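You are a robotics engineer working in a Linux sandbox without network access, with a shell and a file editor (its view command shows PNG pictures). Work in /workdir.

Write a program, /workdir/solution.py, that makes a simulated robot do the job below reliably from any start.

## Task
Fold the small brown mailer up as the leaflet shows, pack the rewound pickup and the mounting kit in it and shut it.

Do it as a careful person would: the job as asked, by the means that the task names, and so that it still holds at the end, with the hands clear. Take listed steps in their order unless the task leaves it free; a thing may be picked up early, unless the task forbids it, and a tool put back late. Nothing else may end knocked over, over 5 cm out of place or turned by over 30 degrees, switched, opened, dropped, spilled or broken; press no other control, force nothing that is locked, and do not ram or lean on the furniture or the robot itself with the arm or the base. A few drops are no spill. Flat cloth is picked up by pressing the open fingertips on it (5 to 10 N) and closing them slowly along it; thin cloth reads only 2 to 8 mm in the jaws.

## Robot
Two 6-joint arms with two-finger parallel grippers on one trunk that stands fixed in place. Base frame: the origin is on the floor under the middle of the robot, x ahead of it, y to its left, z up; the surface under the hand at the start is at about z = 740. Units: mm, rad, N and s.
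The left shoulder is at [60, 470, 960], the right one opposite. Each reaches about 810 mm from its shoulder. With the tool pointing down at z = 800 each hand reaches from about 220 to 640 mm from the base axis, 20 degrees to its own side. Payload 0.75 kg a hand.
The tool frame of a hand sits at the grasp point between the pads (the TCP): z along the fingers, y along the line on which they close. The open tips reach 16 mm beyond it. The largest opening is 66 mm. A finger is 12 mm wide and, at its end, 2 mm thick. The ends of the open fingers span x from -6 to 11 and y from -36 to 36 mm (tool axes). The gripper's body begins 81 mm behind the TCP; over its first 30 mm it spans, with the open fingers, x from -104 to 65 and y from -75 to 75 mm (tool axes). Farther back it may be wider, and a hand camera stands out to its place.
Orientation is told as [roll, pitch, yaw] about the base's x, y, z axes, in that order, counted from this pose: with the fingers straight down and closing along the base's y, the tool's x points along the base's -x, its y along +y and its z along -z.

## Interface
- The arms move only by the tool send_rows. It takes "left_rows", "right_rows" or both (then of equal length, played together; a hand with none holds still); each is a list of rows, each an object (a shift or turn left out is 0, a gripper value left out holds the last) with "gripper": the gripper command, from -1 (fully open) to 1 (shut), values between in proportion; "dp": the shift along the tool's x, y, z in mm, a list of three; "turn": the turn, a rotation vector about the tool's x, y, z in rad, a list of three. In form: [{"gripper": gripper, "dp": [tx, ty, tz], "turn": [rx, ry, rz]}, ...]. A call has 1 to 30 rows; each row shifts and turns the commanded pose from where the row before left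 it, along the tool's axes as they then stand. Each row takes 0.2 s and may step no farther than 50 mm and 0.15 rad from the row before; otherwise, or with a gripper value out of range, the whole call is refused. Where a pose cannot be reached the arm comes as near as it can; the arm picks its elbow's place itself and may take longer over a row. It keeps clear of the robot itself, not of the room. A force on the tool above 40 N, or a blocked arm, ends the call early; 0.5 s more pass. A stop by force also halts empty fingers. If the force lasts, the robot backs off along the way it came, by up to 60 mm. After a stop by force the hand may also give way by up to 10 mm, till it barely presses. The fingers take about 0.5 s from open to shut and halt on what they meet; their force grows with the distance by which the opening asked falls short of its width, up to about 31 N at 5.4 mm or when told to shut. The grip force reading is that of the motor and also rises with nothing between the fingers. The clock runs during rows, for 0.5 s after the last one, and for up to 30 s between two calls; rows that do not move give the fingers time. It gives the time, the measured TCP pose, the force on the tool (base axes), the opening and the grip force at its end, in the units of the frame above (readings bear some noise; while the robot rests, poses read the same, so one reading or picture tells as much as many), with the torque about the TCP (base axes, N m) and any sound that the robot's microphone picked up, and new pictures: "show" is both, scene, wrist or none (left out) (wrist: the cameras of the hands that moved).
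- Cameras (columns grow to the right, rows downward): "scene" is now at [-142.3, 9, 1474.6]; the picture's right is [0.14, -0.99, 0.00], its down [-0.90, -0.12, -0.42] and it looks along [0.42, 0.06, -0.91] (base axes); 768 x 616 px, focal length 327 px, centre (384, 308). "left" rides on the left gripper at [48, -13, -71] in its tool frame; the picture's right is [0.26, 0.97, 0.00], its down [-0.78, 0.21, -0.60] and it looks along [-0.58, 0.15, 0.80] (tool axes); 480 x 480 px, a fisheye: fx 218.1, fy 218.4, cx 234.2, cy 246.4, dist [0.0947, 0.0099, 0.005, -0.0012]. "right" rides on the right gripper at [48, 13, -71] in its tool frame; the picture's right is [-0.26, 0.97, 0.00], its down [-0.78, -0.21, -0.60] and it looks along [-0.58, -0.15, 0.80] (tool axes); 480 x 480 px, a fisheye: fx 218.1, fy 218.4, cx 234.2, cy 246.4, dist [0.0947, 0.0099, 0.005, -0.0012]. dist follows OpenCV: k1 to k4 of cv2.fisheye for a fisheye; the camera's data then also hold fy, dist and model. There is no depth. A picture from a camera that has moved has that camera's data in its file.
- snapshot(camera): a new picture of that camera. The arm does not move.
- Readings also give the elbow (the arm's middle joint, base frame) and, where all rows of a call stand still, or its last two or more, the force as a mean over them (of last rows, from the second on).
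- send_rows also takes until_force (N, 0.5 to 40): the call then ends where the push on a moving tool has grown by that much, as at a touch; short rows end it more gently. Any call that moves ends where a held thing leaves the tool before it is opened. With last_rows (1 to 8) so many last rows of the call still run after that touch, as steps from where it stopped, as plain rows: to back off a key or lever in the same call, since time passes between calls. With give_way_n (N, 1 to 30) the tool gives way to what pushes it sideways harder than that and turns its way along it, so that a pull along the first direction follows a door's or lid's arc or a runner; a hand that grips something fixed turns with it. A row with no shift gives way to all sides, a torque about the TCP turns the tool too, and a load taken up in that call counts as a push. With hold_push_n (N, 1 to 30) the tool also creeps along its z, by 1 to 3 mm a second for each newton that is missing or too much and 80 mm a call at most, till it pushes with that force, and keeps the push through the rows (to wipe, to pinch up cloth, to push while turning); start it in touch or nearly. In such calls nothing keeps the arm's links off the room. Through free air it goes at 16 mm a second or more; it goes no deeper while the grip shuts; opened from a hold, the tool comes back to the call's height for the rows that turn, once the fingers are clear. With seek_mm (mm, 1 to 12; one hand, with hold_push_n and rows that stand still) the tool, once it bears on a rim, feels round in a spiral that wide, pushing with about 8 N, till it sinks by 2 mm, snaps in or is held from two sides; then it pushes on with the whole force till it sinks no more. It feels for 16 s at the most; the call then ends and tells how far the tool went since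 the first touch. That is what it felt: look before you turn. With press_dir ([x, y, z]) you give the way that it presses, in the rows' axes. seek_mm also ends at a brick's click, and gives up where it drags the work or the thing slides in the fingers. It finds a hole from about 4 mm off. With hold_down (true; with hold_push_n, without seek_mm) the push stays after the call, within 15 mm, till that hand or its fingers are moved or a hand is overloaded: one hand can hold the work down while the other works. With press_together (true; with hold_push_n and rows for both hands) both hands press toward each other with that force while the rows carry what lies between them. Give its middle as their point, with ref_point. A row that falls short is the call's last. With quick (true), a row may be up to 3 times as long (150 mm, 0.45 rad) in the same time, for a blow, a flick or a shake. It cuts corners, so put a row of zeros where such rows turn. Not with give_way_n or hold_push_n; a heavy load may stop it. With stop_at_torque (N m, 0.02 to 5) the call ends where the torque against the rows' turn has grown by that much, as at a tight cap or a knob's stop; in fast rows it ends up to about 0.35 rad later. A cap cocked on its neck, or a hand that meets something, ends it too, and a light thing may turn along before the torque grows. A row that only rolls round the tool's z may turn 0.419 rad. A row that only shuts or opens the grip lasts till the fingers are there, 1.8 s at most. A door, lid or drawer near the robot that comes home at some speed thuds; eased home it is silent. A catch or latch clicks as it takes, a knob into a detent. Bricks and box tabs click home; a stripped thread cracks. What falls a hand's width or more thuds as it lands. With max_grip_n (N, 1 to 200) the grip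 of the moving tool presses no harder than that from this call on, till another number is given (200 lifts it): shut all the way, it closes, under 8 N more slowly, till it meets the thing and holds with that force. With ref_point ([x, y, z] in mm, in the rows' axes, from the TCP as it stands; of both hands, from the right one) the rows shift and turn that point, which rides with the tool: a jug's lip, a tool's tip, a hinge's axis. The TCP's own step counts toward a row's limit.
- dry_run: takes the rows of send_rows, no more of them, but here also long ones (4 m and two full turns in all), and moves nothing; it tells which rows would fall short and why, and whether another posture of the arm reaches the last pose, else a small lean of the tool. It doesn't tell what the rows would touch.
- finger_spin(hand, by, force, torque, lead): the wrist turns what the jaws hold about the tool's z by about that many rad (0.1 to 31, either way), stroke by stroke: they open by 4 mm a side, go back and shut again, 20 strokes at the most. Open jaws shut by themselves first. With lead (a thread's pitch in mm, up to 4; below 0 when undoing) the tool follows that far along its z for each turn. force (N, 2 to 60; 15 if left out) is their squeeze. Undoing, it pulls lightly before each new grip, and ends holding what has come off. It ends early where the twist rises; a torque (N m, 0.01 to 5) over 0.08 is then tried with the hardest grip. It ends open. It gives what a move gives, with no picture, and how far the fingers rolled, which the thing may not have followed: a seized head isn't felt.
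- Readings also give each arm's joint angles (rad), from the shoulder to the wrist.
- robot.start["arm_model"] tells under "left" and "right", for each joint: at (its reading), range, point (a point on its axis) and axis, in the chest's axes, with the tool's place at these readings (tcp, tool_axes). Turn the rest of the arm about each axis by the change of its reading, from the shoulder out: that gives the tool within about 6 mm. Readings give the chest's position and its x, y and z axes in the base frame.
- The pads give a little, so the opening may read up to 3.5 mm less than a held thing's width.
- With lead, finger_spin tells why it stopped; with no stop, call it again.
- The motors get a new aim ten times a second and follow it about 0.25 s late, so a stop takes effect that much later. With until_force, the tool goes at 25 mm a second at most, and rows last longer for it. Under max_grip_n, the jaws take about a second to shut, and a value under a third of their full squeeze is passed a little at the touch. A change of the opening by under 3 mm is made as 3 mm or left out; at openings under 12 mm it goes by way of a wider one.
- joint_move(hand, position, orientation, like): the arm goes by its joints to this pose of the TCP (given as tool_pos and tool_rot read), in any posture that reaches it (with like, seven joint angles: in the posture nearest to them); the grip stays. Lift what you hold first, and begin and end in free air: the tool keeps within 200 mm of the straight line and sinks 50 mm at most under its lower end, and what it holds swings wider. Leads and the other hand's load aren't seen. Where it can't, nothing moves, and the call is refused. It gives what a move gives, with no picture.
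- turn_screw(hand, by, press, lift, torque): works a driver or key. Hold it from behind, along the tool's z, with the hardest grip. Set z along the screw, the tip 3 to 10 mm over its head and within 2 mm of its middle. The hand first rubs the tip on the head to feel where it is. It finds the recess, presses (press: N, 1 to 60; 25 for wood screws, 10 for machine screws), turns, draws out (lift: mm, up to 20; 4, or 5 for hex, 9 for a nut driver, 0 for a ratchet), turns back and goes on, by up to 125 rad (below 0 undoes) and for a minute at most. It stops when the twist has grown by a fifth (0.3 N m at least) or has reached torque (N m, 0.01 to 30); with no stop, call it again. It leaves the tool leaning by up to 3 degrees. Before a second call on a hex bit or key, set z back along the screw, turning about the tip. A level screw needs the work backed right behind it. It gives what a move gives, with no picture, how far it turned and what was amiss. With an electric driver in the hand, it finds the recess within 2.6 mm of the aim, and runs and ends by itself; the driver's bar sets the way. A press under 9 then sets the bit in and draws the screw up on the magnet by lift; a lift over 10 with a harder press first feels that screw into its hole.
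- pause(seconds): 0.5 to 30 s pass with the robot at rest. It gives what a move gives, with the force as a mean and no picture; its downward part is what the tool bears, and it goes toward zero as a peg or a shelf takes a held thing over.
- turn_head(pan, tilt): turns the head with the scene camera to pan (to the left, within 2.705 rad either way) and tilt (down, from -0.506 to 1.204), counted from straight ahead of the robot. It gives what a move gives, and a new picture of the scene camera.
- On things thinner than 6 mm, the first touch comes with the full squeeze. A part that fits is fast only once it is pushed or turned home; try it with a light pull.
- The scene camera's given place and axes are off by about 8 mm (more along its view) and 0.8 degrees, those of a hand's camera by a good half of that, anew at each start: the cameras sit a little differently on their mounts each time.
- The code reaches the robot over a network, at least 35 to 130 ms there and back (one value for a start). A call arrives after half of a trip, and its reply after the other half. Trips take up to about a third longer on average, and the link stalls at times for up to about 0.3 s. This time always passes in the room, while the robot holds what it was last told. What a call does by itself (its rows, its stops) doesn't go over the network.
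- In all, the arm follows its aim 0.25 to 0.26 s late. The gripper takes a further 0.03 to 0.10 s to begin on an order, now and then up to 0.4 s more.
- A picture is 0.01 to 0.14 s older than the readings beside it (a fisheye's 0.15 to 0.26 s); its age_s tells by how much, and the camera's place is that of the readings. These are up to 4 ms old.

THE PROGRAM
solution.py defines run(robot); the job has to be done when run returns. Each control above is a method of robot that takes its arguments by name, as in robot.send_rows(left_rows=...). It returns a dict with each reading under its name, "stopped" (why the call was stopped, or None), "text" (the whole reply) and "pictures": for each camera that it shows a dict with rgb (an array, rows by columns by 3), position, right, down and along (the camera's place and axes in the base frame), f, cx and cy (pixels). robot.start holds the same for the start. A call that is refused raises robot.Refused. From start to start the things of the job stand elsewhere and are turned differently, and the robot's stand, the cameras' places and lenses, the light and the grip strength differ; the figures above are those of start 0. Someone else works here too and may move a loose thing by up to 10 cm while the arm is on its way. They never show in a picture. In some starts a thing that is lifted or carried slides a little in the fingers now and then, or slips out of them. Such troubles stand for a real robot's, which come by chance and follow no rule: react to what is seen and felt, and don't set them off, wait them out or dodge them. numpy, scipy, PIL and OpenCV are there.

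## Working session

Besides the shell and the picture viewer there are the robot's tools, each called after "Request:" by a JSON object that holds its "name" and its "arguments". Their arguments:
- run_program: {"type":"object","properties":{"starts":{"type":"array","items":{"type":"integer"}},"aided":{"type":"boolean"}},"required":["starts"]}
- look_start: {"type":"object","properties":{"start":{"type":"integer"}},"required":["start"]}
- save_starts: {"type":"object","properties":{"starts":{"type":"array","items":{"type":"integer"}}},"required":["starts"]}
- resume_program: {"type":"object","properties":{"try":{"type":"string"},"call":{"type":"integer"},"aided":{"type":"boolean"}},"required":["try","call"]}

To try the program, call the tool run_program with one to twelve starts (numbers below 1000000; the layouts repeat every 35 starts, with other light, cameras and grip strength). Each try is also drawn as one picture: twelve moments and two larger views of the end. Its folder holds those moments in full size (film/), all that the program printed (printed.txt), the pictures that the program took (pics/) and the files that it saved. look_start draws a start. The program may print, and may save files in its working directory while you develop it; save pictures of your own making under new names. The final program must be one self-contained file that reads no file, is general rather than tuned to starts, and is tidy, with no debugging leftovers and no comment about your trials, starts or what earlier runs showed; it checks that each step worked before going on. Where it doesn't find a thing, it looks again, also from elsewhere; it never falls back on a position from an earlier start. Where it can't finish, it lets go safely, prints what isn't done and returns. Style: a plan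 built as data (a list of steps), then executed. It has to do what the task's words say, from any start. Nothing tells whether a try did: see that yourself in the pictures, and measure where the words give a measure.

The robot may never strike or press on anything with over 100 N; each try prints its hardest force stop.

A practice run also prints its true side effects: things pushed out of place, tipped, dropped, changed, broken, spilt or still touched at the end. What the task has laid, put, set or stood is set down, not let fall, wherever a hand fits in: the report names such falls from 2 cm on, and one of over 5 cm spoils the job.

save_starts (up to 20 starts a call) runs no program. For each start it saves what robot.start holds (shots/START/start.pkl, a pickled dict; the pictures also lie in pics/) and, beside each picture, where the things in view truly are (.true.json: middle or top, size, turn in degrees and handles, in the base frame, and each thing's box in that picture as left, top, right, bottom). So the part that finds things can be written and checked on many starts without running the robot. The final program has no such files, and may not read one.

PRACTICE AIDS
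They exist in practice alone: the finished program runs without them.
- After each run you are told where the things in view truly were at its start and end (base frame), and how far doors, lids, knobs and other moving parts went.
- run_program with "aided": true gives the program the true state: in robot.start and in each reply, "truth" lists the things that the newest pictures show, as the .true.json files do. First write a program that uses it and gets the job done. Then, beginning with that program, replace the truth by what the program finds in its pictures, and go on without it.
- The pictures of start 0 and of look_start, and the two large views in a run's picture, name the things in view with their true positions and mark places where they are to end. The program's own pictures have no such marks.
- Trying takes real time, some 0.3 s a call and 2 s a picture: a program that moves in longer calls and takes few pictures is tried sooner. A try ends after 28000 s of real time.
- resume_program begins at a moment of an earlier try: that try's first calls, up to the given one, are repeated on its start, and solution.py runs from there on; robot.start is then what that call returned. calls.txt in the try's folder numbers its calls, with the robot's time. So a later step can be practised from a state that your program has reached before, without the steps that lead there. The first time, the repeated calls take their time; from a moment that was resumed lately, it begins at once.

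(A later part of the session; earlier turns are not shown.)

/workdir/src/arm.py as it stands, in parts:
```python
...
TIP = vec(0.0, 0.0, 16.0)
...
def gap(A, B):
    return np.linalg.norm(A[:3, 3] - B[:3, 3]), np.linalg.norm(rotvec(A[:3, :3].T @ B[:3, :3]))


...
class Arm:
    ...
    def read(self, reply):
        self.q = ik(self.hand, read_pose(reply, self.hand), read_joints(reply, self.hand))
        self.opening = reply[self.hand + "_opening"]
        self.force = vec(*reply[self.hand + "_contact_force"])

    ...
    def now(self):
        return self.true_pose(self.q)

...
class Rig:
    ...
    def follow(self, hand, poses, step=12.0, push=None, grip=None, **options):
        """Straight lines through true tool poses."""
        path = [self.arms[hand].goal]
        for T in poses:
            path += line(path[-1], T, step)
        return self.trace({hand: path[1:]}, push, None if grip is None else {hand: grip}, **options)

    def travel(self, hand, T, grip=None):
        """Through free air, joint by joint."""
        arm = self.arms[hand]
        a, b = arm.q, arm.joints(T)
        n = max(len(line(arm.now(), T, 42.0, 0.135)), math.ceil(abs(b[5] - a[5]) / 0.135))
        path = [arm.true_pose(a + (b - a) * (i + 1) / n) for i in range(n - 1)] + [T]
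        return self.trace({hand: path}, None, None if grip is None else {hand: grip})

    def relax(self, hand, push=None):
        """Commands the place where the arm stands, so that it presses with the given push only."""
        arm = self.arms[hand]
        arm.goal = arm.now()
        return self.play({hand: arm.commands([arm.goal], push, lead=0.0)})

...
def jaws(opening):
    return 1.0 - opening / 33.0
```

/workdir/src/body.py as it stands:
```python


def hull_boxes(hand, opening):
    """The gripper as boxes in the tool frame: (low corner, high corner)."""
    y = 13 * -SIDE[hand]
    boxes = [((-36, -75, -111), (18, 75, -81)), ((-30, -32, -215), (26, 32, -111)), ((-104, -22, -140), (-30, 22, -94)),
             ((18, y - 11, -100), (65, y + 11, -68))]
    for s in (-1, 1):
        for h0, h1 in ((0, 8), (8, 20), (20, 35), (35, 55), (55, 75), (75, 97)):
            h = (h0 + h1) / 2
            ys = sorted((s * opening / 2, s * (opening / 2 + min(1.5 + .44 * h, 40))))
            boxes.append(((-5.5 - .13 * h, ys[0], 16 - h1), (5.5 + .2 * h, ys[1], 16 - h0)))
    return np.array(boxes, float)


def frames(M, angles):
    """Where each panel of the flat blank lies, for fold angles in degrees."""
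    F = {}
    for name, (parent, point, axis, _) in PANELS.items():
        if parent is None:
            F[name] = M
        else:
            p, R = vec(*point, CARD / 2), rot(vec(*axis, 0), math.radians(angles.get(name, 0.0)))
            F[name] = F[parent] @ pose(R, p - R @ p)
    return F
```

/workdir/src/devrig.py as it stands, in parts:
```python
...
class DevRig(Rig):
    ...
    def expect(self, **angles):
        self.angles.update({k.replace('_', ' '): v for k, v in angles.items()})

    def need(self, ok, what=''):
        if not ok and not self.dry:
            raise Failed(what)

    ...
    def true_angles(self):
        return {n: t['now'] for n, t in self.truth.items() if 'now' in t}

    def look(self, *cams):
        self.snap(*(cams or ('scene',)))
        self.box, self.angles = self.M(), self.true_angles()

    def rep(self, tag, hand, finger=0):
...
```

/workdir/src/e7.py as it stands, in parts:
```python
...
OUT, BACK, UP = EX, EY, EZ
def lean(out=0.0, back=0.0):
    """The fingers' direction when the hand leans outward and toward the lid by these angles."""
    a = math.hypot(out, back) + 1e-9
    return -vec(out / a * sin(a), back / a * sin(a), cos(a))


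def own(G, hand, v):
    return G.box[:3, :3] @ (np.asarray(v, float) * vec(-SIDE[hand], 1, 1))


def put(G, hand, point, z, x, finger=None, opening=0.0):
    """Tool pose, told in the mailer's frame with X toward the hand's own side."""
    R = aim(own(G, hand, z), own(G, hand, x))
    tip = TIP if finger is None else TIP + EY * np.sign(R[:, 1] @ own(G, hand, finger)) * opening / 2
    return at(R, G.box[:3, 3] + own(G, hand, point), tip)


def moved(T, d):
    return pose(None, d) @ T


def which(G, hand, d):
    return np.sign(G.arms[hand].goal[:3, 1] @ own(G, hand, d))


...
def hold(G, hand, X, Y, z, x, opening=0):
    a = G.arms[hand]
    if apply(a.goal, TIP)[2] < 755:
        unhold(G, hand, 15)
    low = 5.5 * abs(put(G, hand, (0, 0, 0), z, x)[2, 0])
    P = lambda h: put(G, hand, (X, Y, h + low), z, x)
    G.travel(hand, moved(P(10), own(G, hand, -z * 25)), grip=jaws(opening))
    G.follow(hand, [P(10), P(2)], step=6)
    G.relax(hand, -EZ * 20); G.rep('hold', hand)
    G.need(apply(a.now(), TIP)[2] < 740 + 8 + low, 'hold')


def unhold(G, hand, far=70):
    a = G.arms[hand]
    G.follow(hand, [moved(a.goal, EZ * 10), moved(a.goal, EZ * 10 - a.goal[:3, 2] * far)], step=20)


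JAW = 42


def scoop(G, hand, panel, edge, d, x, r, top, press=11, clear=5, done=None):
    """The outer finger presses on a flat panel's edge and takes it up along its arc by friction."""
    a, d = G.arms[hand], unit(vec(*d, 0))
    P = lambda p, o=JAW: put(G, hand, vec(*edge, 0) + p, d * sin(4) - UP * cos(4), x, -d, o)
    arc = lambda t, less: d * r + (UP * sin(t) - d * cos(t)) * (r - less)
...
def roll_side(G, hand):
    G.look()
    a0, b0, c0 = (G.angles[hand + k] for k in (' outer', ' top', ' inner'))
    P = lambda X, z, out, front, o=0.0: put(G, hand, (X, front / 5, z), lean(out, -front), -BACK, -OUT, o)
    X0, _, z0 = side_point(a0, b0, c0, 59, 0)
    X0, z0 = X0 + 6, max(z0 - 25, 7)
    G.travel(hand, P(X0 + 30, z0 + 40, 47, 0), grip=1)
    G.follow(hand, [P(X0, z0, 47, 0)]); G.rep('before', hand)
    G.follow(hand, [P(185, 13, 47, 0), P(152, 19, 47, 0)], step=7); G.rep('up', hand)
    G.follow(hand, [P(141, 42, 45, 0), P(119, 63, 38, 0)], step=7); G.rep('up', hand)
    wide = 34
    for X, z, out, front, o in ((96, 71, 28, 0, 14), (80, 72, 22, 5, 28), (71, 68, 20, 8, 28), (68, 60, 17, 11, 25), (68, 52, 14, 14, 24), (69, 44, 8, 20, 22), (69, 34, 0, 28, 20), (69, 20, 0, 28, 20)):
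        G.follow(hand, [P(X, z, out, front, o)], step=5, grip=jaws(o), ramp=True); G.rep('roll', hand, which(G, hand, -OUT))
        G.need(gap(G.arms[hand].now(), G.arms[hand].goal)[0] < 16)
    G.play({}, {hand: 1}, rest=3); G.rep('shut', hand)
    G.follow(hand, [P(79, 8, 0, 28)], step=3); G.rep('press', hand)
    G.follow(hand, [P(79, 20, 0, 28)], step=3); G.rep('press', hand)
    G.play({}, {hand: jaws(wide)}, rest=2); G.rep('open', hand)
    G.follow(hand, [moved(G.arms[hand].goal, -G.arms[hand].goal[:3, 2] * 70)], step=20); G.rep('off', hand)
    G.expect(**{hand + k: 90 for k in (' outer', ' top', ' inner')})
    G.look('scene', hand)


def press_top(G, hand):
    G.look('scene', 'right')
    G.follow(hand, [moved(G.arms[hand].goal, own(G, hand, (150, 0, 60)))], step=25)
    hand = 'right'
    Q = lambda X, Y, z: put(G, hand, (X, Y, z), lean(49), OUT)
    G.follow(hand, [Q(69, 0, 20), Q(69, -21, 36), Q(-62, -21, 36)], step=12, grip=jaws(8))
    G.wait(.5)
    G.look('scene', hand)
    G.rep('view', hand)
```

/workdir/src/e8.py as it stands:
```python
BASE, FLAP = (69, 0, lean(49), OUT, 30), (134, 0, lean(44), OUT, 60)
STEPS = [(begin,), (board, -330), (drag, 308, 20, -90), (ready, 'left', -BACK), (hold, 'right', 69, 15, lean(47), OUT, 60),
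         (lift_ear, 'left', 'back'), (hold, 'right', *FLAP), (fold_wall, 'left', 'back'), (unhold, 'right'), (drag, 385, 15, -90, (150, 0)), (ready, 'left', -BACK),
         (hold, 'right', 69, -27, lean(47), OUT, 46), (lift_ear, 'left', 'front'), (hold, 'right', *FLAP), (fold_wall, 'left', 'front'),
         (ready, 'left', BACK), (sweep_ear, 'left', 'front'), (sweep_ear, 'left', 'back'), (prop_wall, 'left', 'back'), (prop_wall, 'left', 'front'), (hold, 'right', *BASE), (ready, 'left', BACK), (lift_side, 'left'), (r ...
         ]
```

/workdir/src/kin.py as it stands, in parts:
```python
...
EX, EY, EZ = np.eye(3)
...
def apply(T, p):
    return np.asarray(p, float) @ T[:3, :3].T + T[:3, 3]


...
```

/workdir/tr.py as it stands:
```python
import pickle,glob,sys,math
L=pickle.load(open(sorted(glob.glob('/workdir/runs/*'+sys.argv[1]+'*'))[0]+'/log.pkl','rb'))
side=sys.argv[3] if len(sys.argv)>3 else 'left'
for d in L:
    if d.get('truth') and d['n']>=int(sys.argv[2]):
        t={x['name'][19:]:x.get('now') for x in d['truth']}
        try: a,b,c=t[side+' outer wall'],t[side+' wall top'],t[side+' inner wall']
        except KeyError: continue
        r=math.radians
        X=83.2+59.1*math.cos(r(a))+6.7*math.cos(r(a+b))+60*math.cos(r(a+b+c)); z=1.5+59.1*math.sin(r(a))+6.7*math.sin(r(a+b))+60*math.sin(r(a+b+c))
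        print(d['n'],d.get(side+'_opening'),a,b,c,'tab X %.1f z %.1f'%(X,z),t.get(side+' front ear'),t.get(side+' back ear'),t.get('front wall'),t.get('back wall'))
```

View /workdir/v/a.png

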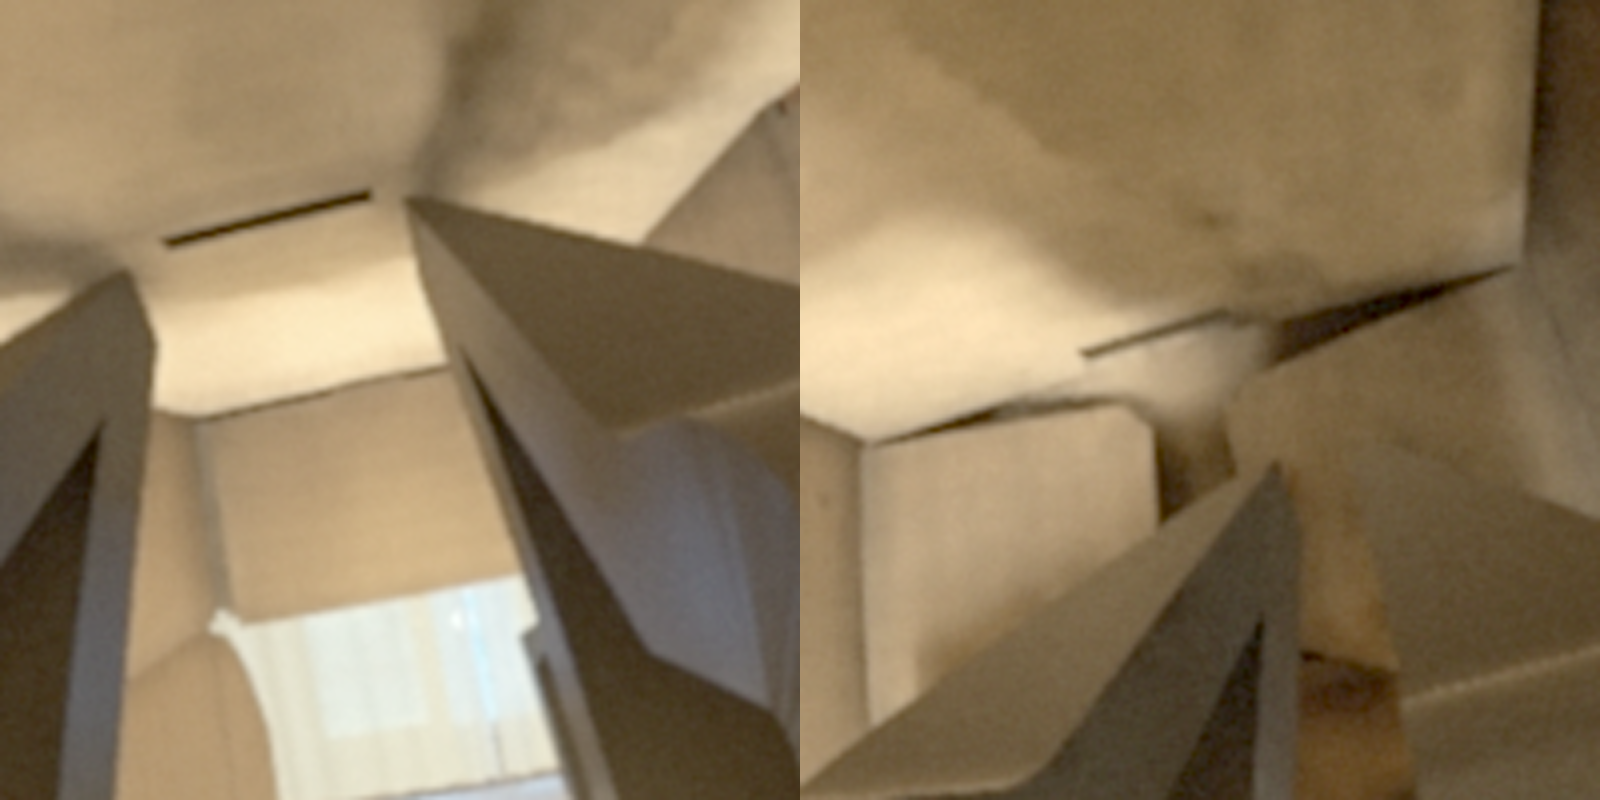

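```bash
cd /workdir && python3 - <<'E'
s=open('src/e7.py').read()
a=s.index('def press_top')
s=s[:a]+'''def press_top(G, hand):
    G.look()
    P = lambda z, X=74: put(G, hand, (X, 3, z), lean(-4, -25), -BACK, -OUT, 40)
    G.follow(hand, [P(82, 66), P(36, 66)], step=8, grip=jaws(40)); G.rep('astride', hand, which(G, hand, -OUT))
    for z, f in ((36, 4), (36, 9), (36, 14), (28, 14), (20, 14), (12, 14), (4, 14), (0, 8)):
        G.follow(hand, [P(z)], step=3, push=own(G, hand, OUT) * f); G.rep('push%d' % f, hand, which(G, hand, -OUT))
    G.relax(hand)
    G.follow(hand, [P(14, 66), P(85, 66)], step=8); G.rep('off', hand)
    G.look('scene', hand, 'right')


'''
open('src/e7.py','w').write(s)
E
./mk kin.py cam.py model.py body.py arm.py devrig.py e7.py e8.py && ./dry | grep -E "press_top"; ./mk -r 040 184 kin.py cam.py model.py body.py arm.py devrig.py e7.py e8.py
```

```text
-- 24 press_top   press_top:849 l:front/-5 0
```

Request:
{"name": "resume_program", "arguments": {"try": "040_start7", "call": 184, "aided": true}}

```text
start 7: the program ran to its end; ended at 369 s after 15 calls; force stops 0; side effects: parcel goods was pushed out of place; pickup mailer is still touched; picture: runs/046_start7/film.png
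truly, at the start (base frame, mm): small brown mailer middle [302.0, 68.0, 741.0], turned -88.0 degrees; rewound pickup middle [410.0, -174.0, 756.0], turned 130.0 degrees; small brown mailer inside top [306.0, 68.0, 743.0], turned -88.0 degrees; mounting kit middle [347.0, -226.0, 756.0], turned 130.0 degrees; small brown mailer back wall middle [383.0, 71.0, 741.0], turned to -0.0 degrees (shut 90.0, open 0.0); small brown mailer left back ear middle [378.0, 173.0, 741.0], turned to 0.0 degrees (shut 90.0, open 0.0); small brown mailer left outer wall middle [298.0, 181.0, 741.0], turned to -0.0 degrees (shut 90.0, open 0.0); small brown mailer front wall middle [222.0, 65.0, 741.0], turned to 0.0 degrees (shut 90.0, open 0.0); small brown mailer left wall top middle [297.0, 214.0, 741.0], turned to -0.0 degrees (shut 90.0, open 0.0); small brown mailer left front ear middle [219.0, 168.0, 741.0], turned to -0.0 degrees (shut 90.0, open 0.0); small brown mailer lid middle [463.0, 74.0, 741.0], turned to -0.0 degrees (shut 90.0, open 0.0); small brown mailer right back ear middle [385.0, -31.0, 741.0], turned to 0.0 degrees (shut 90.0, open 0.0); small brown mailer left lid wing middle [459.0, 167.0, 741.0], turned to 0.0 degrees (shut 90.0, open 0.0); small brown mailer left inner wall middle [296.0, 246.0, 741.0], turned to -0.0 degrees (shut 90.0, open 0.0); small brown mailer right outer wall middle [306.0, -45.0, 741.0], turned to -0.0 degrees (shut 90.0, open 0.0); small brown mailer right front ear middle [226.0, -37.0, 741.0], turned to -0.0 degrees (shut 90.0, open 0.0)
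truly, at the end (base frame, mm): small brown mailer middle [387.0, 14.0, 742.0], turned -92.0 degrees; rewound pickup middle [412.0, -306.0, 756.0], turned 126.0 degrees; small brown mailer inside top [391.0, 14.0, 743.0], turned -92.0 degrees; mounting kit middle [346.0, -354.0, 756.0], turned 126.0 degrees; small brown mailer right outer wall middle [383.0, -99.0, 742.0], turned to 0.9 degrees (shut 90.0, open 0.0); small brown mailer left wall top middle [391.0, 94.0, 801.0], turned to 79.4 degrees (shut 90.0, open 0.0); small brown mailer right back ear middle [440.0, -90.0, 769.0], turned to -12.5 degrees (shut 90.0, open 0.0); small brown mailer right front ear middle [326.0, -85.0, 769.0], turned to -12.9 degrees (shut 90.0, open 0.0); small brown mailer right wall top middle [381.0, -132.0, 742.0], turned to 0.6 degrees (shut 90.0, open 0.0); small brown mailer left lid wing middle [444.0, 105.0, 851.0], turned to 1.5 degrees (shut 90.0, open 0.0); small brown mailer left inner wall middle [390.0, 91.0, 773.0], turned to 99.8 degrees (shut 90.0, open 0.0); small brown mailer left outer wall middle [391.0, 98.0, 771.0], turned to 89.6 degrees (shut 90.0, open 0.0); small brown mailer left front ear middle [361.0, 96.0, 770.0], turned to 89.4 degrees (shut 90.0, open 0.0); small brown mailer left back ear middle [420.0, 93.0, 770.0], turned to 89.4 degrees (shut 90.0, open 0.0); small brown mailer right inner wall middle [380.0, -163.0, 743.0], turned to 0.1 degrees (shut 90.0, open 0.0); small brown mailer lid middle [441.0, 12.0, 850.0], turned to 1.1 degrees (shut 90.0, open 0.0)
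truly, parts that move: small brown mailer back wall turns from 90 (shut) to 0 (open) degrees: -0 at the start, -0 to 88.1 on the way, 88.1 at the end; small brown mailer left back ear turns from 90 (shut) to 0 (open) degrees: 0 at the start, 0 to 89.5 on the way, 89.4 at the end; small brown mailer left outer wall turns from 90 (shut) to 0 (open) degrees: -0 at the start, -0 to 89.9 on the way, 89.6 at the end; small brown mailer front wall turns from 90 (shut) to 0 (open) degrees: 0 at the start, 0 to 88.1 on the way, 88.1 at the end; small brown mailer left wall top turns from 90 (shut) to 0 (open) degrees: -0 at the start, -0 to 80.2 on the way, 79.4 at the end; small brown mailer left front ear turns from 90 (shut) to 0 (open) degrees: -0 at the start, -0 to 89.5 on the way, 89.4 at the end; small brown mailer lid turns from 90 (shut) to 0 (open) degrees: -0 at the start, -0 to 1.1 on the way, 1.1 at the end; small brown mailer right back ear turns from 90 (shut) to 0 (open) degrees: 0 at the start, -12.5 to 0 on the way, -12.5 at the end
```

```bash
cd /workdir && ./o 220; python3 tr.py 046 185
```

```text
-- 24 press_top ['left'] from call 184 t 353.3
186 astride l at -68 2 35 err -1 -1 -1 F 0 -0 5 op 40/0 | back=85 front=84 lbe=90 lfe=90 li=109 lo=90 lt=70 rbe=-12 rfe=-13 | 386 7 -91  
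187 push4   l at -74 3 34 err -1 -1 -2 F 19 7 -9 op 41/3 |  | 385 8 -91 1 li/-0
188 push9   l at -75 4 34 err -2 -1 -2 F 9 0 -10 op 41/5 |  | 385 8 -91 1 li/-0
189 push14  l at -74 3 34 err -6 2 -2 F 15 5 -9 op 41/4 |  | 387 13 -92 1 li/-0
190 push14  l at -76 5 29 err -8 4 1 F 5 -3 8 op 41/3 | li=104 lt=76 | 387 14 -92  li/-0
191 push14  l at -75 6 22 err -8 5 2 F 5 -4 8 op 41/3 |  | 387 14 -92  li/-0
192 push14  l at -76 6 15 err -9 4 3 F 5 -3 9 op 41/5 | li=101 lt=79 | 387 14 -92  li/-0
193 push14  l at -75 7 6 err -8 5 2 F 2 -6 8 op 41/4 |  | 387 14 -92  base/-0 li/-0
   !! 194  ['heard: click']
194 push8   l at -76 7 5 err -8 5 5 F -8 -9 14 op 39/0 | back=88 front=88 | 387 14 -92  base/-0 lid/d405 li/-0 lw/d405
196 off     l at -79 -0 87 err 1 -1 1 F -1 -0 -8 op 40/0 |  | 387 14 -92  
185 None 89.8 69.5 108.9 tab X 75.3 z 3.0 89.5 89.5 83.7 85.0
186 39.6 89.8 69.5 108.8 tab X 75.1 z 3.0 89.5 89.5 83.6 85.0
187 40.7 89.8 69.4 109.4 tab X 75.7 z 3.0 89.5 89.5 83.6 85.0
188 41.0 89.9 69.6 110.5 tab X 77.0 z 2.9 89.5 89.5 83.6 85.0
189 41.0 89.9 69.8 110.3 tab X 77.0 z 2.9 89.5 89.5 None 85.0
190 40.7 89.7 75.9 104.4 tab X 77.0 z 2.3 89.4 89.4 None 85.0
191 40.7 89.7 77.8 102.5 tab X 77.0 z 2.0 89.4 89.4 None 85.0
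192 41.0 89.6 78.9 101.4 tab X 76.9 z 1.9 89.4 89.4 None 85.0
193 40.7 89.6 80.1 100.3 tab X 77.0 z 1.8 89.4 89.4 83.6 85.0
194 39.2 89.7 80.2 100.1 tab X 76.9 z 1.8 89.5 89.5 87.9 87.9
195 39.2 89.7 80.2 100.1 tab X 76.9 z 1.8 89.5 89.5 88.1 88.1
196 39.6 89.6 79.4 99.8 tab X 75.8 z 1.9 89.4 89.4 None None
197 None 89.6 79.4 99.8 tab X 75.8 z 1.9 89.4 89.4 None None
198 None 89.6 79.4 99.8 tab X 75.8 z 1.9 89.4 89.4 None None
199 None 89.6 79.4 99.8 tab X 75.8 z 1.9 89.4 89.4 None None
```

```bash
cd /workdir
python3 - <<'E'
s=open('src/e7.py').read()
a=s.index("    for X, z, out, front, o in ((96, 71")
s=s[:a]+'''    a = G.arms[hand]
    for X, z, out, front, o in ((96, 71, 28, 0, 14), (80, 72, 22, 5, 28), (71, 68, 20, 8, 28), (68, 60, 17, 11, 25), (68, 52, 14, 14, 24), (67, 44, 8, 20, 24), (65, 24, 0, 26, 24)):
        G.follow(hand, [P(X, z, out, front, o)], step=5, grip=jaws(o), ramp=True); G.rep('roll', hand, which(G, hand, -OUT))
        G.need(gap(G.arms[hand].now(), G.arms[hand].goal)[0] < 16)
    z = apply(a.now(), TIP)[2] - 740
    G.follow(hand, [P(73, z + 4, 0, 26, 12)], step=1, grip=1, ramp=True, rest=3); G.rep('shut', hand)
    G.need(a.opening < 11, 'squeeze')
    out = own(G, hand, OUT) * 10
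    G.follow(hand, [P(75, z + 2, -4, 26, 24)], step=2, grip=jaws(24), ramp=True, push=out); G.rep('lean', hand)
    G.follow(hand, [P(75, 6, -4, 26, 24)], step=3, push=out); G.rep('drag', hand)
    G.follow(hand, [P(68, 12, 0, 26, 24), P(68, 85, 0, 26, 24)], step=10); G.rep('off', hand)
    G.expect(**{hand + k: 90 for k in (' outer', ' top', ' inner')})


def hold_wall(G, hand):
    G.look()
    P = lambda h: put(G, hand, (77, -10, 62 + 4 + h), lean(45), OUT)
    G.travel(hand, moved(P(12), own(G, hand, -lean(45) * 25)), grip=jaws(36))
    G.follow(hand, [P(12), P(0)], step=6)
    G.relax(hand, -EZ * 20); G.rep('hold', hand)


'''
open('src/e7.py','w').write(s)
s=open('src/e8.py').read()
s=s.replace("(press_top, 'left')","""(ready, 'left', OUT), (hold_wall, 'left'), (unhold, 'right'),
         (ready, 'right', BACK), (sweep_ear, 'right', 'front'), (sweep_ear, 'right', 'back'), (lift_side, 'right'), (roll_side, 'right'), (ready, 'right', OUT), (hold_wall, 'right')""")
open('src/e8.py','w').write(s)
E
./mk kin.py cam.py model.py body.py arm.py devrig.py e7.py e8.py && ./dry | grep -v board; ./mk -r 040 164 kin.py cam.py model.py body.py arm.py devrig.py e7.py e8.py
```

```text
-- 17 sweep_ear   sweep_ear:788 l:lw/rail 0
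-- 18 prop_wall   prop_wall:804 l:JOINT5 -3
-- 18 prop_wall   prop_wall:805 l:JOINT5 -3
-- 18 prop_wall   prop_wall:807 l:JOINT5 -3
-- 19 prop_wall   prop_wall:805 l:PLATE 24
-- 20 hold   hold:702 r:rw/rail 0
-- 23 roll_side   roll_side:834 l:tuck/d405 0
-- 26 unhold   unhold:709 r:rw/rail 0Traceback (most recent call last):
  File "/workdir/./dry", line 34, in <module>
    Dry(types.SimpleNamespace(start=start)).steps(STEPS)
    ~~~~~~~~~~~~~~~~~~~~~~~~~~~~~~~~~~~~~~~~~~~~~^^^^^^^
  File "solution.py", line 602, in steps
  File "solution.py", line 812, in lift_side
  File "solution.py", line 722, in scoop
  File "solution.py", line 812, in <lambda>
  File "solution.py", line 812, in <genexpr>
KeyError: 'right top'
```

```bash
cd /workdir && sed -i "s/return {n: t\['now'\] for n, t in self.truth.items() if 'now' in t}/return {**dict.fromkeys(PANELS, 0.0), **{n: t['now'] for n, t in self.truth.items() if 'now' in t}}/" src/devrig.py && ./mk kin.py cam.py model.py body.py arm.py devrig.py e7.py e8.py && ./dry | grep -v board | tail -n +7; ./mk -r 040 164 kin.py cam.py model.py body.py arm.py devrig.py e7.py e8.py
```

```text
-- 23 roll_side   roll_side:834 l:tuck/d405 0
-- 26 unhold   unhold:709 r:rw/rail 0
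-- 31 roll_side   roll_side:834 r:tuck/d405 0
```

Request:
{"name": "resume_program", "arguments": {"try": "040_start7", "call": 164, "aided": true}}

```text
start 7: the program ran to its end; ended at 490 s after 78 calls; force stops 0; side effects: parcel goods was pushed out of place; pickup mailer right side is still touched; pickup mailer right inner is still touched; picture: runs/047_start7/film.png
truly, at the start (base frame, mm): small brown mailer middle [302.0, 68.0, 741.0], turned -88.0 degrees; rewound pickup middle [410.0, -174.0, 756.0], turned 130.0 degrees; small brown mailer inside top [306.0, 68.0, 743.0], turned -88.0 degrees; mounting kit middle [347.0, -226.0, 756.0], turned 130.0 degrees; small brown mailer back wall middle [383.0, 71.0, 741.0], turned to -0.0 degrees (shut 90.0, open 0.0); small brown mailer left back ear middle [378.0, 173.0, 741.0], turned to 0.0 degrees (shut 90.0, open 0.0); small brown mailer left outer wall middle [298.0, 181.0, 741.0], turned to -0.0 degrees (shut 90.0, open 0.0); small brown mailer front wall middle [222.0, 65.0, 741.0], turned to 0.0 degrees (shut 90.0, open 0.0); small brown mailer left wall top middle [297.0, 214.0, 741.0], turned to -0.0 degrees (shut 90.0, open 0.0); small brown mailer left front ear middle [219.0, 168.0, 741.0], turned to -0.0 degrees (shut 90.0, open 0.0); small brown mailer lid middle [463.0, 74.0, 741.0], turned to -0.0 degrees (shut 90.0, open 0.0); small brown mailer right back ear middle [385.0, -31.0, 741.0], turned to 0.0 degrees (shut 90.0, open 0.0); small brown mailer left lid wing middle [459.0, 167.0, 741.0], turned to 0.0 degrees (shut 90.0, open 0.0); small brown mailer left inner wall middle [296.0, 246.0, 741.0], turned to -0.0 degrees (shut 90.0, open 0.0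); small brown mailer right outer wall middle [306.0, -45.0, 741.0], turned to -0.0 degrees (shut 90.0, open 0.0); small brown mailer right front ear middle [226.0, -37.0, 741.0], turned to -0.0 degrees (shut 90.0, open 0.0)
truly, at the end (base frame, mm): small brown mailer middle [391.0, -13.0, 742.0], turned -90.0 degrees; rewound pickup middle [419.0, -299.0, 756.0], turned 116.0 degrees; small brown mailer inside top [395.0, -13.0, 743.0], turned -90.0 degrees; mounting kit middle [346.0, -354.0, 756.0], turned 126.0 degrees; small brown mailer right inner wall middle [391.0, -82.0, 776.0], turned to 93.7 degrees (shut 90.0, open 0.0); small brown mailer right outer wall middle [391.0, -97.0, 771.0], turned to 88.6 degrees (shut 90.0, open 0.0); small brown mailer right wall top middle [391.0, -94.0, 802.0], turned to 68.8 degrees (shut 90.0, open 0.0); small brown mailer right front ear middle [358.0, -93.0, 772.0], turned to 89.2 degrees (shut 90.0, open 0.0); small brown mailer right back ear middle [424.0, -93.0, 772.0], turned to 89.2 degrees (shut 90.0, open 0.0); small brown mailer left wall top middle [391.0, 67.0, 801.0], turned to 78.2 degrees (shut 90.0, open 0.0); small brown mailer left outer wall middle [391.0, 70.0, 771.0], turned to 89.6 degrees (shut 90.0, open 0.0); small brown mailer left inner wall middle [391.0, 63.0, 773.0], turned to 101.0 degrees (shut 90.0, open 0.0); small brown mailer left back ear middle [423.0, 67.0, 772.0], turned to 89.4 degrees (shut 90.0, open 0.0); small brown mailer front wall middle [336.0, -13.0, 770.0], turned to 82.6 degrees (shut 90.0, open 0.0); small brown mailer back wall middle [446.0, -13.0, 771.0], turned to 82.6 degrees (shut 90.0, open 0.0); small brown mailer right lid wing middle [456.0, -106.0,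 850.0], turned to 0.6 degrees (shut 90.0, open 0.0)
truly, parts that move: small brown mailer back wall turns from 90 (shut) to 0 (open) degrees: -0 at the start, -0 to 86.7 on the way, 82.6 at the end; small brown mailer left back ear turns from 90 (shut) to 0 (open) degrees: 0 at the start, 0 to 141.2 on the way, 89.4 at the end; small brown mailer left outer wall turns from 90 (shut) to 0 (open) degrees: -0 at the start, -0 to 90.7 on the way, 89.6 at the end; small brown mailer front wall turns from 90 (shut) to 0 (open) degrees: 0 at the start, 0 to 92.8 on the way, 82.6 at the end; small brown mailer left wall top turns from 90 (shut) to 0 (open) degrees: -0 at the start, -0.1 to 90.7 on the way, 78.2 at the end; small brown mailer left front ear turns from 90 (shut) to 0 (open) degrees: -0 at the start, -0 to 135.7 on the way, 89.4 at the end; small brown mailer lid turns from 90 (shut) to 0 (open) degrees: -0 at the start, -0 to 2.9 on the way, 1 at the end; small brown mailer right back ear turns from 90 (shut) to 0 (open) degrees: 0 at the start, -12.6 to 145.2 on the way, 89.2 at the end
```

```bash
cd /workdir && ./o 200; python3 tr.py 047 176 | head -12
```

```text
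-- 23 roll_side ['left'] from call 164 t 324.3
167 before  l at -207 0 8 err -2 0 0 F -4 -8 7 op 0/23 | back=86 front=87 lbe=84 lfe=80 li=30 rbe=-12 rfe=-13 | 385 8 -91  
168 up      l at -154 0 20 err -2 0 1 F -4 -4 -1 op 0/23 | li=51 lo=6 lt=9 | 385 8 -91  li/-3
169 up      l at -122 1 64 err -3 1 1 F -2 1 -8 op 0/23 | li=40 lo=51 | 385 8 -91  li/-0
170 roll    l at -98 1 71 err -2 1 0 F -9 -10 4 op 14/0 | lbe=87 lfe=86 lo=74 | 385 8 -91  li/-0
171 roll    l at -81 1 72 err -1 0 -0 F -5 -3 -1 op 28/0 | li=48 lo=85 | 385 8 -91  li/-0
172 roll    l at -73 2 70 err -2 0 2 F -12 -11 6 op 28/0 | lbe=90 lfe=90 li=52 lo=90 lt=15 | 386 8 -91  li/-0
173 roll    l at -67 3 65 err 1 1 5 F -11 -10 8 op 25/0 | lbe=94 li=58 lt=40 | 386 8 -91  li/-0
174 roll    l at -65 4 59 err 3 1 6 F -7 -6 8 op 25/0 | lbe=90 lt=62 | 386 8 -91  li/-0
175 roll    l at -63 5 49 err 3 1 5 F -9 -6 6 op 25/1 | lo=87 lt=79 | 386 8 -91  lo/+0 li/-0
176 roll    l at -62 4 28 err 3 -1 4 F -9 -6 5 op 25/0 | front=83 li=68 lt=91 | 386 8 -91  lo/+2 lt/+2 li/-0
177 shut    l at -79 4 29 err -0 -1 -3 F 13 8 -11 op 8/21 | li=111 lo=90 lt=69 | 385 8 -91 1 lo/+0 lt/+3 li/-2
178 lean    l at -88 5 30 err -4 2 -1 F -1 -6 4 op 26/4 |  | 387 11 -92  li/-0
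179 drag    l at -88 7 10 err -4 4 3 F 3 -3 8 op 26/3 | li=101 lt=79 | 387 11 -92  li/-0
180 off     l at -77 2 85 err 0 -1 0 F -0 -1 -9 op 24/0 |  | 387 11 -92  
-- 24 ready ['left', v] from call 180 t 355.1
-- 25 hold_wall ['left'] from call 181 t 359.8
185 hold    l at -80 -13 63 err -1 -0 -2 F 4 7 15 op 37/0 |  | 387 11 -92  lo/+0 lt/+0 li/+0
-- 26 unhold ['right'] from call 185 t 364.2
-- 27 ready ['right', v] from call 186 t 366.0
-- 28 sweep_ear ['right', 'front'] from call 187 t 369.3
   ?? sweep_ear:787 r:PLATE 25
   ?? sweep_ear:788 r:PLATE 25
192 behind  r at 105 -81 12 err 1 -1 1 F 9 -5 6 op 0/24 | rfe=-9 | 387 13 -92  PLATE25
193 sweep   r at 104 -26 14 err 0 -2 -1 F 8 -9 6 op 0/24 | front=87 rfe=58 | 387 13 -92  rfe/-0
194 sweep   r at 58 -26 19 err 1 2 0 F 8 -4 1 op 0/24 | front=83 rfe=130 | 387 13 -92  rfe/+0
196 off     r at 146 -20 65 err -1 1 0 F -8 9 -8 op 0/24 | rfe=78 | 387 13 -92  
-- 29 sweep_ear ['right', 'back'] from call 196 t 407.0
199 behind  r at 103 80 12 err 1 0 -0 F 7 -11 7 op 0/25 |  | 387 13 -92  rw/rail
200 sweep   r at 102 25 15 err 1 2 0 F -6 12 -9 op 0/24 | rbe=51 | 387 13 -92  rbe/-1
201 sweep   r at 55 25 16 err -0 -2 -1 F 11 -9 6 op 0/24 | back=82 rbe=143 | 387 13 -92  
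203 off     r at 143 12 63 err -2 -0 -0 F -7 10 -8 op 0/24 | rbe=86 | 387 13 -92  
-- 30 lift_side ['right'] from call 203 t 428.7
209 down    r at 212 -22 -1 err 0 0 -0 F 2 -2 2 op 66/0 |  | 387 13 -92  ro/-0 rt/-0
      pushed back 7 7 6 7 6 6 5 5 4 1 1 1
223 lifted  r at 159 -22 54 err 3 1 0 F 13 -9 2 op 42/1 | ri=63 rt=14 | 387 14 -92  ri/+0
224 let go  r at 159 -22 87 err -0 1 1 F 1 -1 -9 op 42/0 | ri=29 rt=-1 | 387 14 -92  
-- 31 roll_side ['right'] from call 225 t 463.6
228 before  r at 208 -2 8 err 1 -2 1 F 5 -9 7 op 0/23 |  | 387 14 -92  
229 up      r at 153 -1 19 err 0 -1 0 F 7 -9 6 op 0/22 | ri=51 ro=7 rt=8 | 387 14 -92  ri/+3
230 up      r at 119 1 62 err 0 1 -1 F 4 -1 -7 op 0/22 | ri=35 ro=56 rt=5 | 387 14 -92  ri/+0
231 roll    r at 96 -0 71 err 0 -0 -0 F 9 -10 2 op 14/0 | ro=77 | 387 14 -92  ri/+0
232 roll    r at 80 1 73 err -0 -0 1 F 11 -9 5 op 28/0 | rbe=89 ro=90 | 387 14 -92  ri/+0
233 roll    r at 73 1 70 err 2 -0 2 F 16 -11 7 op 28/0 | rbe=105 ri=50 rt=14 | 387 14 -92  ri/+0
234 roll    r at 67 4 65 err -2 1 5 F 14 -9 8 op 24/0 | ri=54 rt=38 | 387 14 -92  ri/+0
235 roll    r at 65 3 59 err -3 1 7 F 11 -7 7 op 25/1 | rbe=90 rt=64 | 387 14 -92  ri/+0
236 roll    r at 63 4 51 err -4 -0 7 F 12 -7 4 op 25/1 | ri=60 ro=86 rt=74 | 387 14 -92  ro/-0 rt/-1 ri/+0
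237 roll    r at 61 4 29 err -4 -1 4 F 12 -7 5 op 25/0 | ri=73 rt=86 | 387 14 -92  ro/-2 rt/-2 ri/+0 rfe/-2
238 shut    r at 79 4 30 err 0 -1 -3 F -16 8 -10 op 8/20 | ri=110 ro=90 rt=70 | 387 13 -92 1 ro/-3 rt/-3 ri/+0 rbe/-0 rfe/-2
239 lean    r at 74 4 27 err 14 5 -4 F 14 -8 4 op 24/1 | ri=94 | 391 -13 -90  ro/-3 rt/-3 ri/-3 rfe/-2
FAILED blank moved
176 24.8 88.8 90.7 68.3 tab X 55.1 z 5.1 89.2 89.3 83.4 85.0
177 8.3 90.0 68.7 111.3 tab X 77.0 z 3.0 89.5 89.5 83.4 85.0
178 25.9 89.8 69.4 109.4 tab X 75.7 z 3.0 89.5 89.5 None 85.0
179 25.6 89.7 79.2 101.2 tab X 77.0 z 1.9 89.4 89.4 83.4 85.0
180 24.5 89.6 78.7 100.5 tab X 75.8 z 2.0 89.4 89.4 None 85.0
183 36.4 89.6 78.7 100.5 tab X 75.8 z 2.0 89.4 89.4 None 85.0
184 36.4 89.6 78.7 100.5 tab X 75.8 z 2.0 89.4 89.4 None 85.0
185 36.7 89.6 78.7 100.5 tab X 75.8 z 2.0 89.4 89.4 None 85.0
186 36.4 89.6 78.7 100.5 tab X 75.8 z 2.0 89.4 89.4 None None
187 36.7 89.6 78.7 100.5 tab X 75.8 z 2.0 89.4 89.4 83.4 85.0
188 None 89.6 78.7 100.5 tab X 75.8 z 2.0 89.4 89.4 83.4 85.0
189 36.4 89.6 78.7 100.5 tab X 75.8 z 2.0 89.4 89.4 83.4 85.0
```

```bash
cd /workdir
python3 - <<'E'
s=open('src/e7.py').read()
a=s.index("def hold_wall")
s=s[:a]+'''def hold_wall(G, hand):
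    G.look()
    P = lambda h: put(G, hand, (65, -12, 54 + h), lean(48), -BACK, -OUT, 46)
    G.travel(hand, P(32), grip=jaws(46))
    G.follow(hand, [P(12), P(-2)], step=6)
    G.relax(hand, -EZ * 20); G.rep('hold', hand, which(G, hand, -OUT))


'''
s=s.replace("G.follow(hand, [P(68, 12, 0, 26, 24), P(68, 85, 0, 26, 24)], step=10)","G.follow(hand, [P(67, 12, 0, 26, 24), P(67, 85, 0, 26, 24)], step=10)")
open('src/e7.py','w').write(s)
s=open('src/e8.py').read()
s=s.replace("(ready, 'left', OUT), (hold_wall","(hold_wall").replace("(ready, 'right', OUT), (hold_wall","(hold_wall")
open('src/e8.py','w').write(s)
E
./mk kin.py cam.py model.py body.py arm.py devrig.py e7.py e8.py && ./dry | grep -v board | tail -n +7; ./mk -r 047 180 kin.py cam.py model.py body.py arm.py devrig.py e7.py e8.py
```

```text
-- 23 roll_side   roll_side:834 l:tuck/d405 0
-- 24 hold_wall   hold_wall:849 l:lw/d405 0
-- 25 unhold   unhold:709 r:rw/rail 0
-- 30 roll_side   roll_side:834 r:tuck/d405 0
-- 31 hold_wall   hold_wall:849 r:rw/d405 0
```

Request:
{"name": "resume_program", "arguments": {"try": "047_start7", "call": 180, "aided": true}}

```text
start 7: the program ran to its end; ended at 386 s after 14 calls; force stops 0; side effects: parcel goods was pushed out of place; pickup mailer left side is still touched; pickup mailer left roll is still touched; pickup mailer right front ear is still touched; picture: runs/048_start7/film.png
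truly, at the start (base frame, mm): small brown mailer middle [302.0, 68.0, 741.0], turned -88.0 degrees; rewound pickup middle [410.0, -174.0, 756.0], turned 130.0 degrees; small brown mailer inside top [306.0, 68.0, 743.0], turned -88.0 degrees; mounting kit middle [347.0, -226.0, 756.0], turned 130.0 degrees; small brown mailer back wall middle [383.0, 71.0, 741.0], turned to -0.0 degrees (shut 90.0, open 0.0); small brown mailer left back ear middle [378.0, 173.0, 741.0], turned to 0.0 degrees (shut 90.0, open 0.0); small brown mailer left outer wall middle [298.0, 181.0, 741.0], turned to -0.0 degrees (shut 90.0, open 0.0); small brown mailer front wall middle [222.0, 65.0, 741.0], turned to 0.0 degrees (shut 90.0, open 0.0); small brown mailer left wall top middle [297.0, 214.0, 741.0], turned to -0.0 degrees (shut 90.0, open 0.0); small brown mailer left front ear middle [219.0, 168.0, 741.0], turned to -0.0 degrees (shut 90.0, open 0.0); small brown mailer lid middle [463.0, 74.0, 741.0], turned to -0.0 degrees (shut 90.0, open 0.0); small brown mailer right back ear middle [385.0, -31.0, 741.0], turned to 0.0 degrees (shut 90.0, open 0.0); small brown mailer left lid wing middle [459.0, 167.0, 741.0], turned to 0.0 degrees (shut 90.0, open 0.0); small brown mailer left inner wall middle [296.0, 246.0, 741.0], turned to -0.0 degrees (shut 90.0, open 0.0); small brown mailer right outer wall middle [306.0, -45.0, 741.0], turned to -0.0 degrees (shut 90.0, open 0.0); small brown mailer right front ear middle [226.0, -37.0, 741.0], turned to -0.0 degrees (shut 90.0, open 0.0)
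truly, at the end (base frame, mm): small brown mailer middle [376.0, 33.0, 742.0], turned -88.0 degrees; rewound pickup middle [412.0, -306.0, 756.0], turned 126.0 degrees; small brown mailer inside top [380.0, 33.0, 743.0], turned -88.0 degrees; mounting kit middle [346.0, -354.0, 756.0], turned 126.0 degrees; small brown mailer left outer wall middle [373.0, 116.0, 771.0], turned to 89.6 degrees (shut 90.0, open 0.0); small brown mailer left inner wall middle [374.0, 109.0, 773.0], turned to 97.6 degrees (shut 90.0, open 0.0); small brown mailer left front ear middle [344.0, 112.0, 770.0], turned to 89.4 degrees (shut 90.0, open 0.0); small brown mailer left wall top middle [374.0, 113.0, 801.0], turned to 81.7 degrees (shut 90.0, open 0.0); small brown mailer left back ear middle [403.0, 114.0, 770.0], turned to 89.4 degrees (shut 90.0, open 0.0); small brown mailer right front ear middle [321.0, -71.0, 769.0], turned to -12.9 degrees (shut 90.0, open 0.0); small brown mailer right wall top middle [380.0, -113.0, 742.0], turned to 1.2 degrees (shut 90.0, open 0.0); small brown mailer right outer wall middle [379.0, -80.0, 742.0], turned to 0.8 degrees (shut 90.0, open 0.0); small brown mailer right inner wall middle [381.0, -145.0, 744.0], turned to 1.3 degrees (shut 90.0, open 0.0); small brown mailer front wall middle [323.0, 31.0, 771.0], turned to 88.2 degrees (shut 90.0, open 0.0); small brown mailer back wall middle [428.0, 34.0, 771.0], turned to 88.2 degrees (shut 90.0, open 0.0); small brown mailer left lid wing middle [427.0, 128.0, 851.0], turned to 1.4 degrees (shut 90.0, open 0.0)
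truly, parts that move: small brown mailer back wall turns from 90 (shut) to 0 (open) degrees: -0 at the start, -0 to 88.2 on the way, 88.2 at the end; small brown mailer left back ear turns from 90 (shut) to 0 (open) degrees: 0 at the start, 0 to 93.7 on the way, 89.4 at the end; small brown mailer left outer wall turns from 90 (shut) to 0 (open) degrees: -0 at the start, -0 to 90.7 on the way, 89.6 at the end; small brown mailer front wall turns from 90 (shut) to 0 (open) degrees: 0 at the start, 0 to 88.2 on the way, 88.2 at the end; small brown mailer left wall top turns from 90 (shut) to 0 (open) degrees: -0 at the start, -0 to 90.7 on the way, 81.7 at the end; small brown mailer left front ear turns from 90 (shut) to 0 (open) degrees: -0 at the start, -0 to 92.5 on the way, 89.4 at the end; small brown mailer lid turns from 90 (shut) to 0 (open) degrees: -0 at the start, -0 to 1.4 on the way, 0.8 at the end; small brown mailer right back ear turns from 90 (shut) to 0 (open) degrees: 0 at the start, -12.5 to 0 on the way, -12.5 at the end
```

```bash
cd /workdir && ./o 200 | grep -v -E "sweep  |behind|roll  | up  "; python3 tr.py 048 181 | head -6;  python3 tr.py 048 230 right | tail -8
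```

```text
-- 24 hold_wall ['left'] from call 180 t 355.1
184 hold    l at -63 -0 50 err 0 -1 -3 F 6 5 15 op 49/6 | back=85 front=83 lbe=89 lfe=90 li=100 lo=90 lt=79 rbe=-12 rfe=-13 | 379 14 -87  lt/-1 li/-1
-- 25 unhold ['right'] from call 184 t 361.4
   !! 185  ['heard: click']
-- 26 ready ['right', v] from call 185 t 363.2
-- 27 sweep_ear ['right', 'front'] from call 186 t 366.4
FAILED blank moved
181 None 89.6 78.7 100.5 tab X 75.8 z 2.0 89.4 89.4 None 85.0
182 46.4 89.6 78.6 100.6 tab X 75.8 z 2.0 89.6 89.4 None 85.0
183 46.4 89.6 78.4 100.8 tab X 75.8 z 2.0 89.6 89.4 None 85.0
184 48.6 89.6 79.2 100.0 tab X 75.8 z 1.9 89.5 89.4 None 85.0
185 46.8 89.6 81.7 97.6 tab X 75.8 z 1.6 89.4 89.4 87.4 None
186 46.1 89.6 81.7 97.6 tab X 75.8 z 1.6 89.4 89.4 87.9 87.9
```

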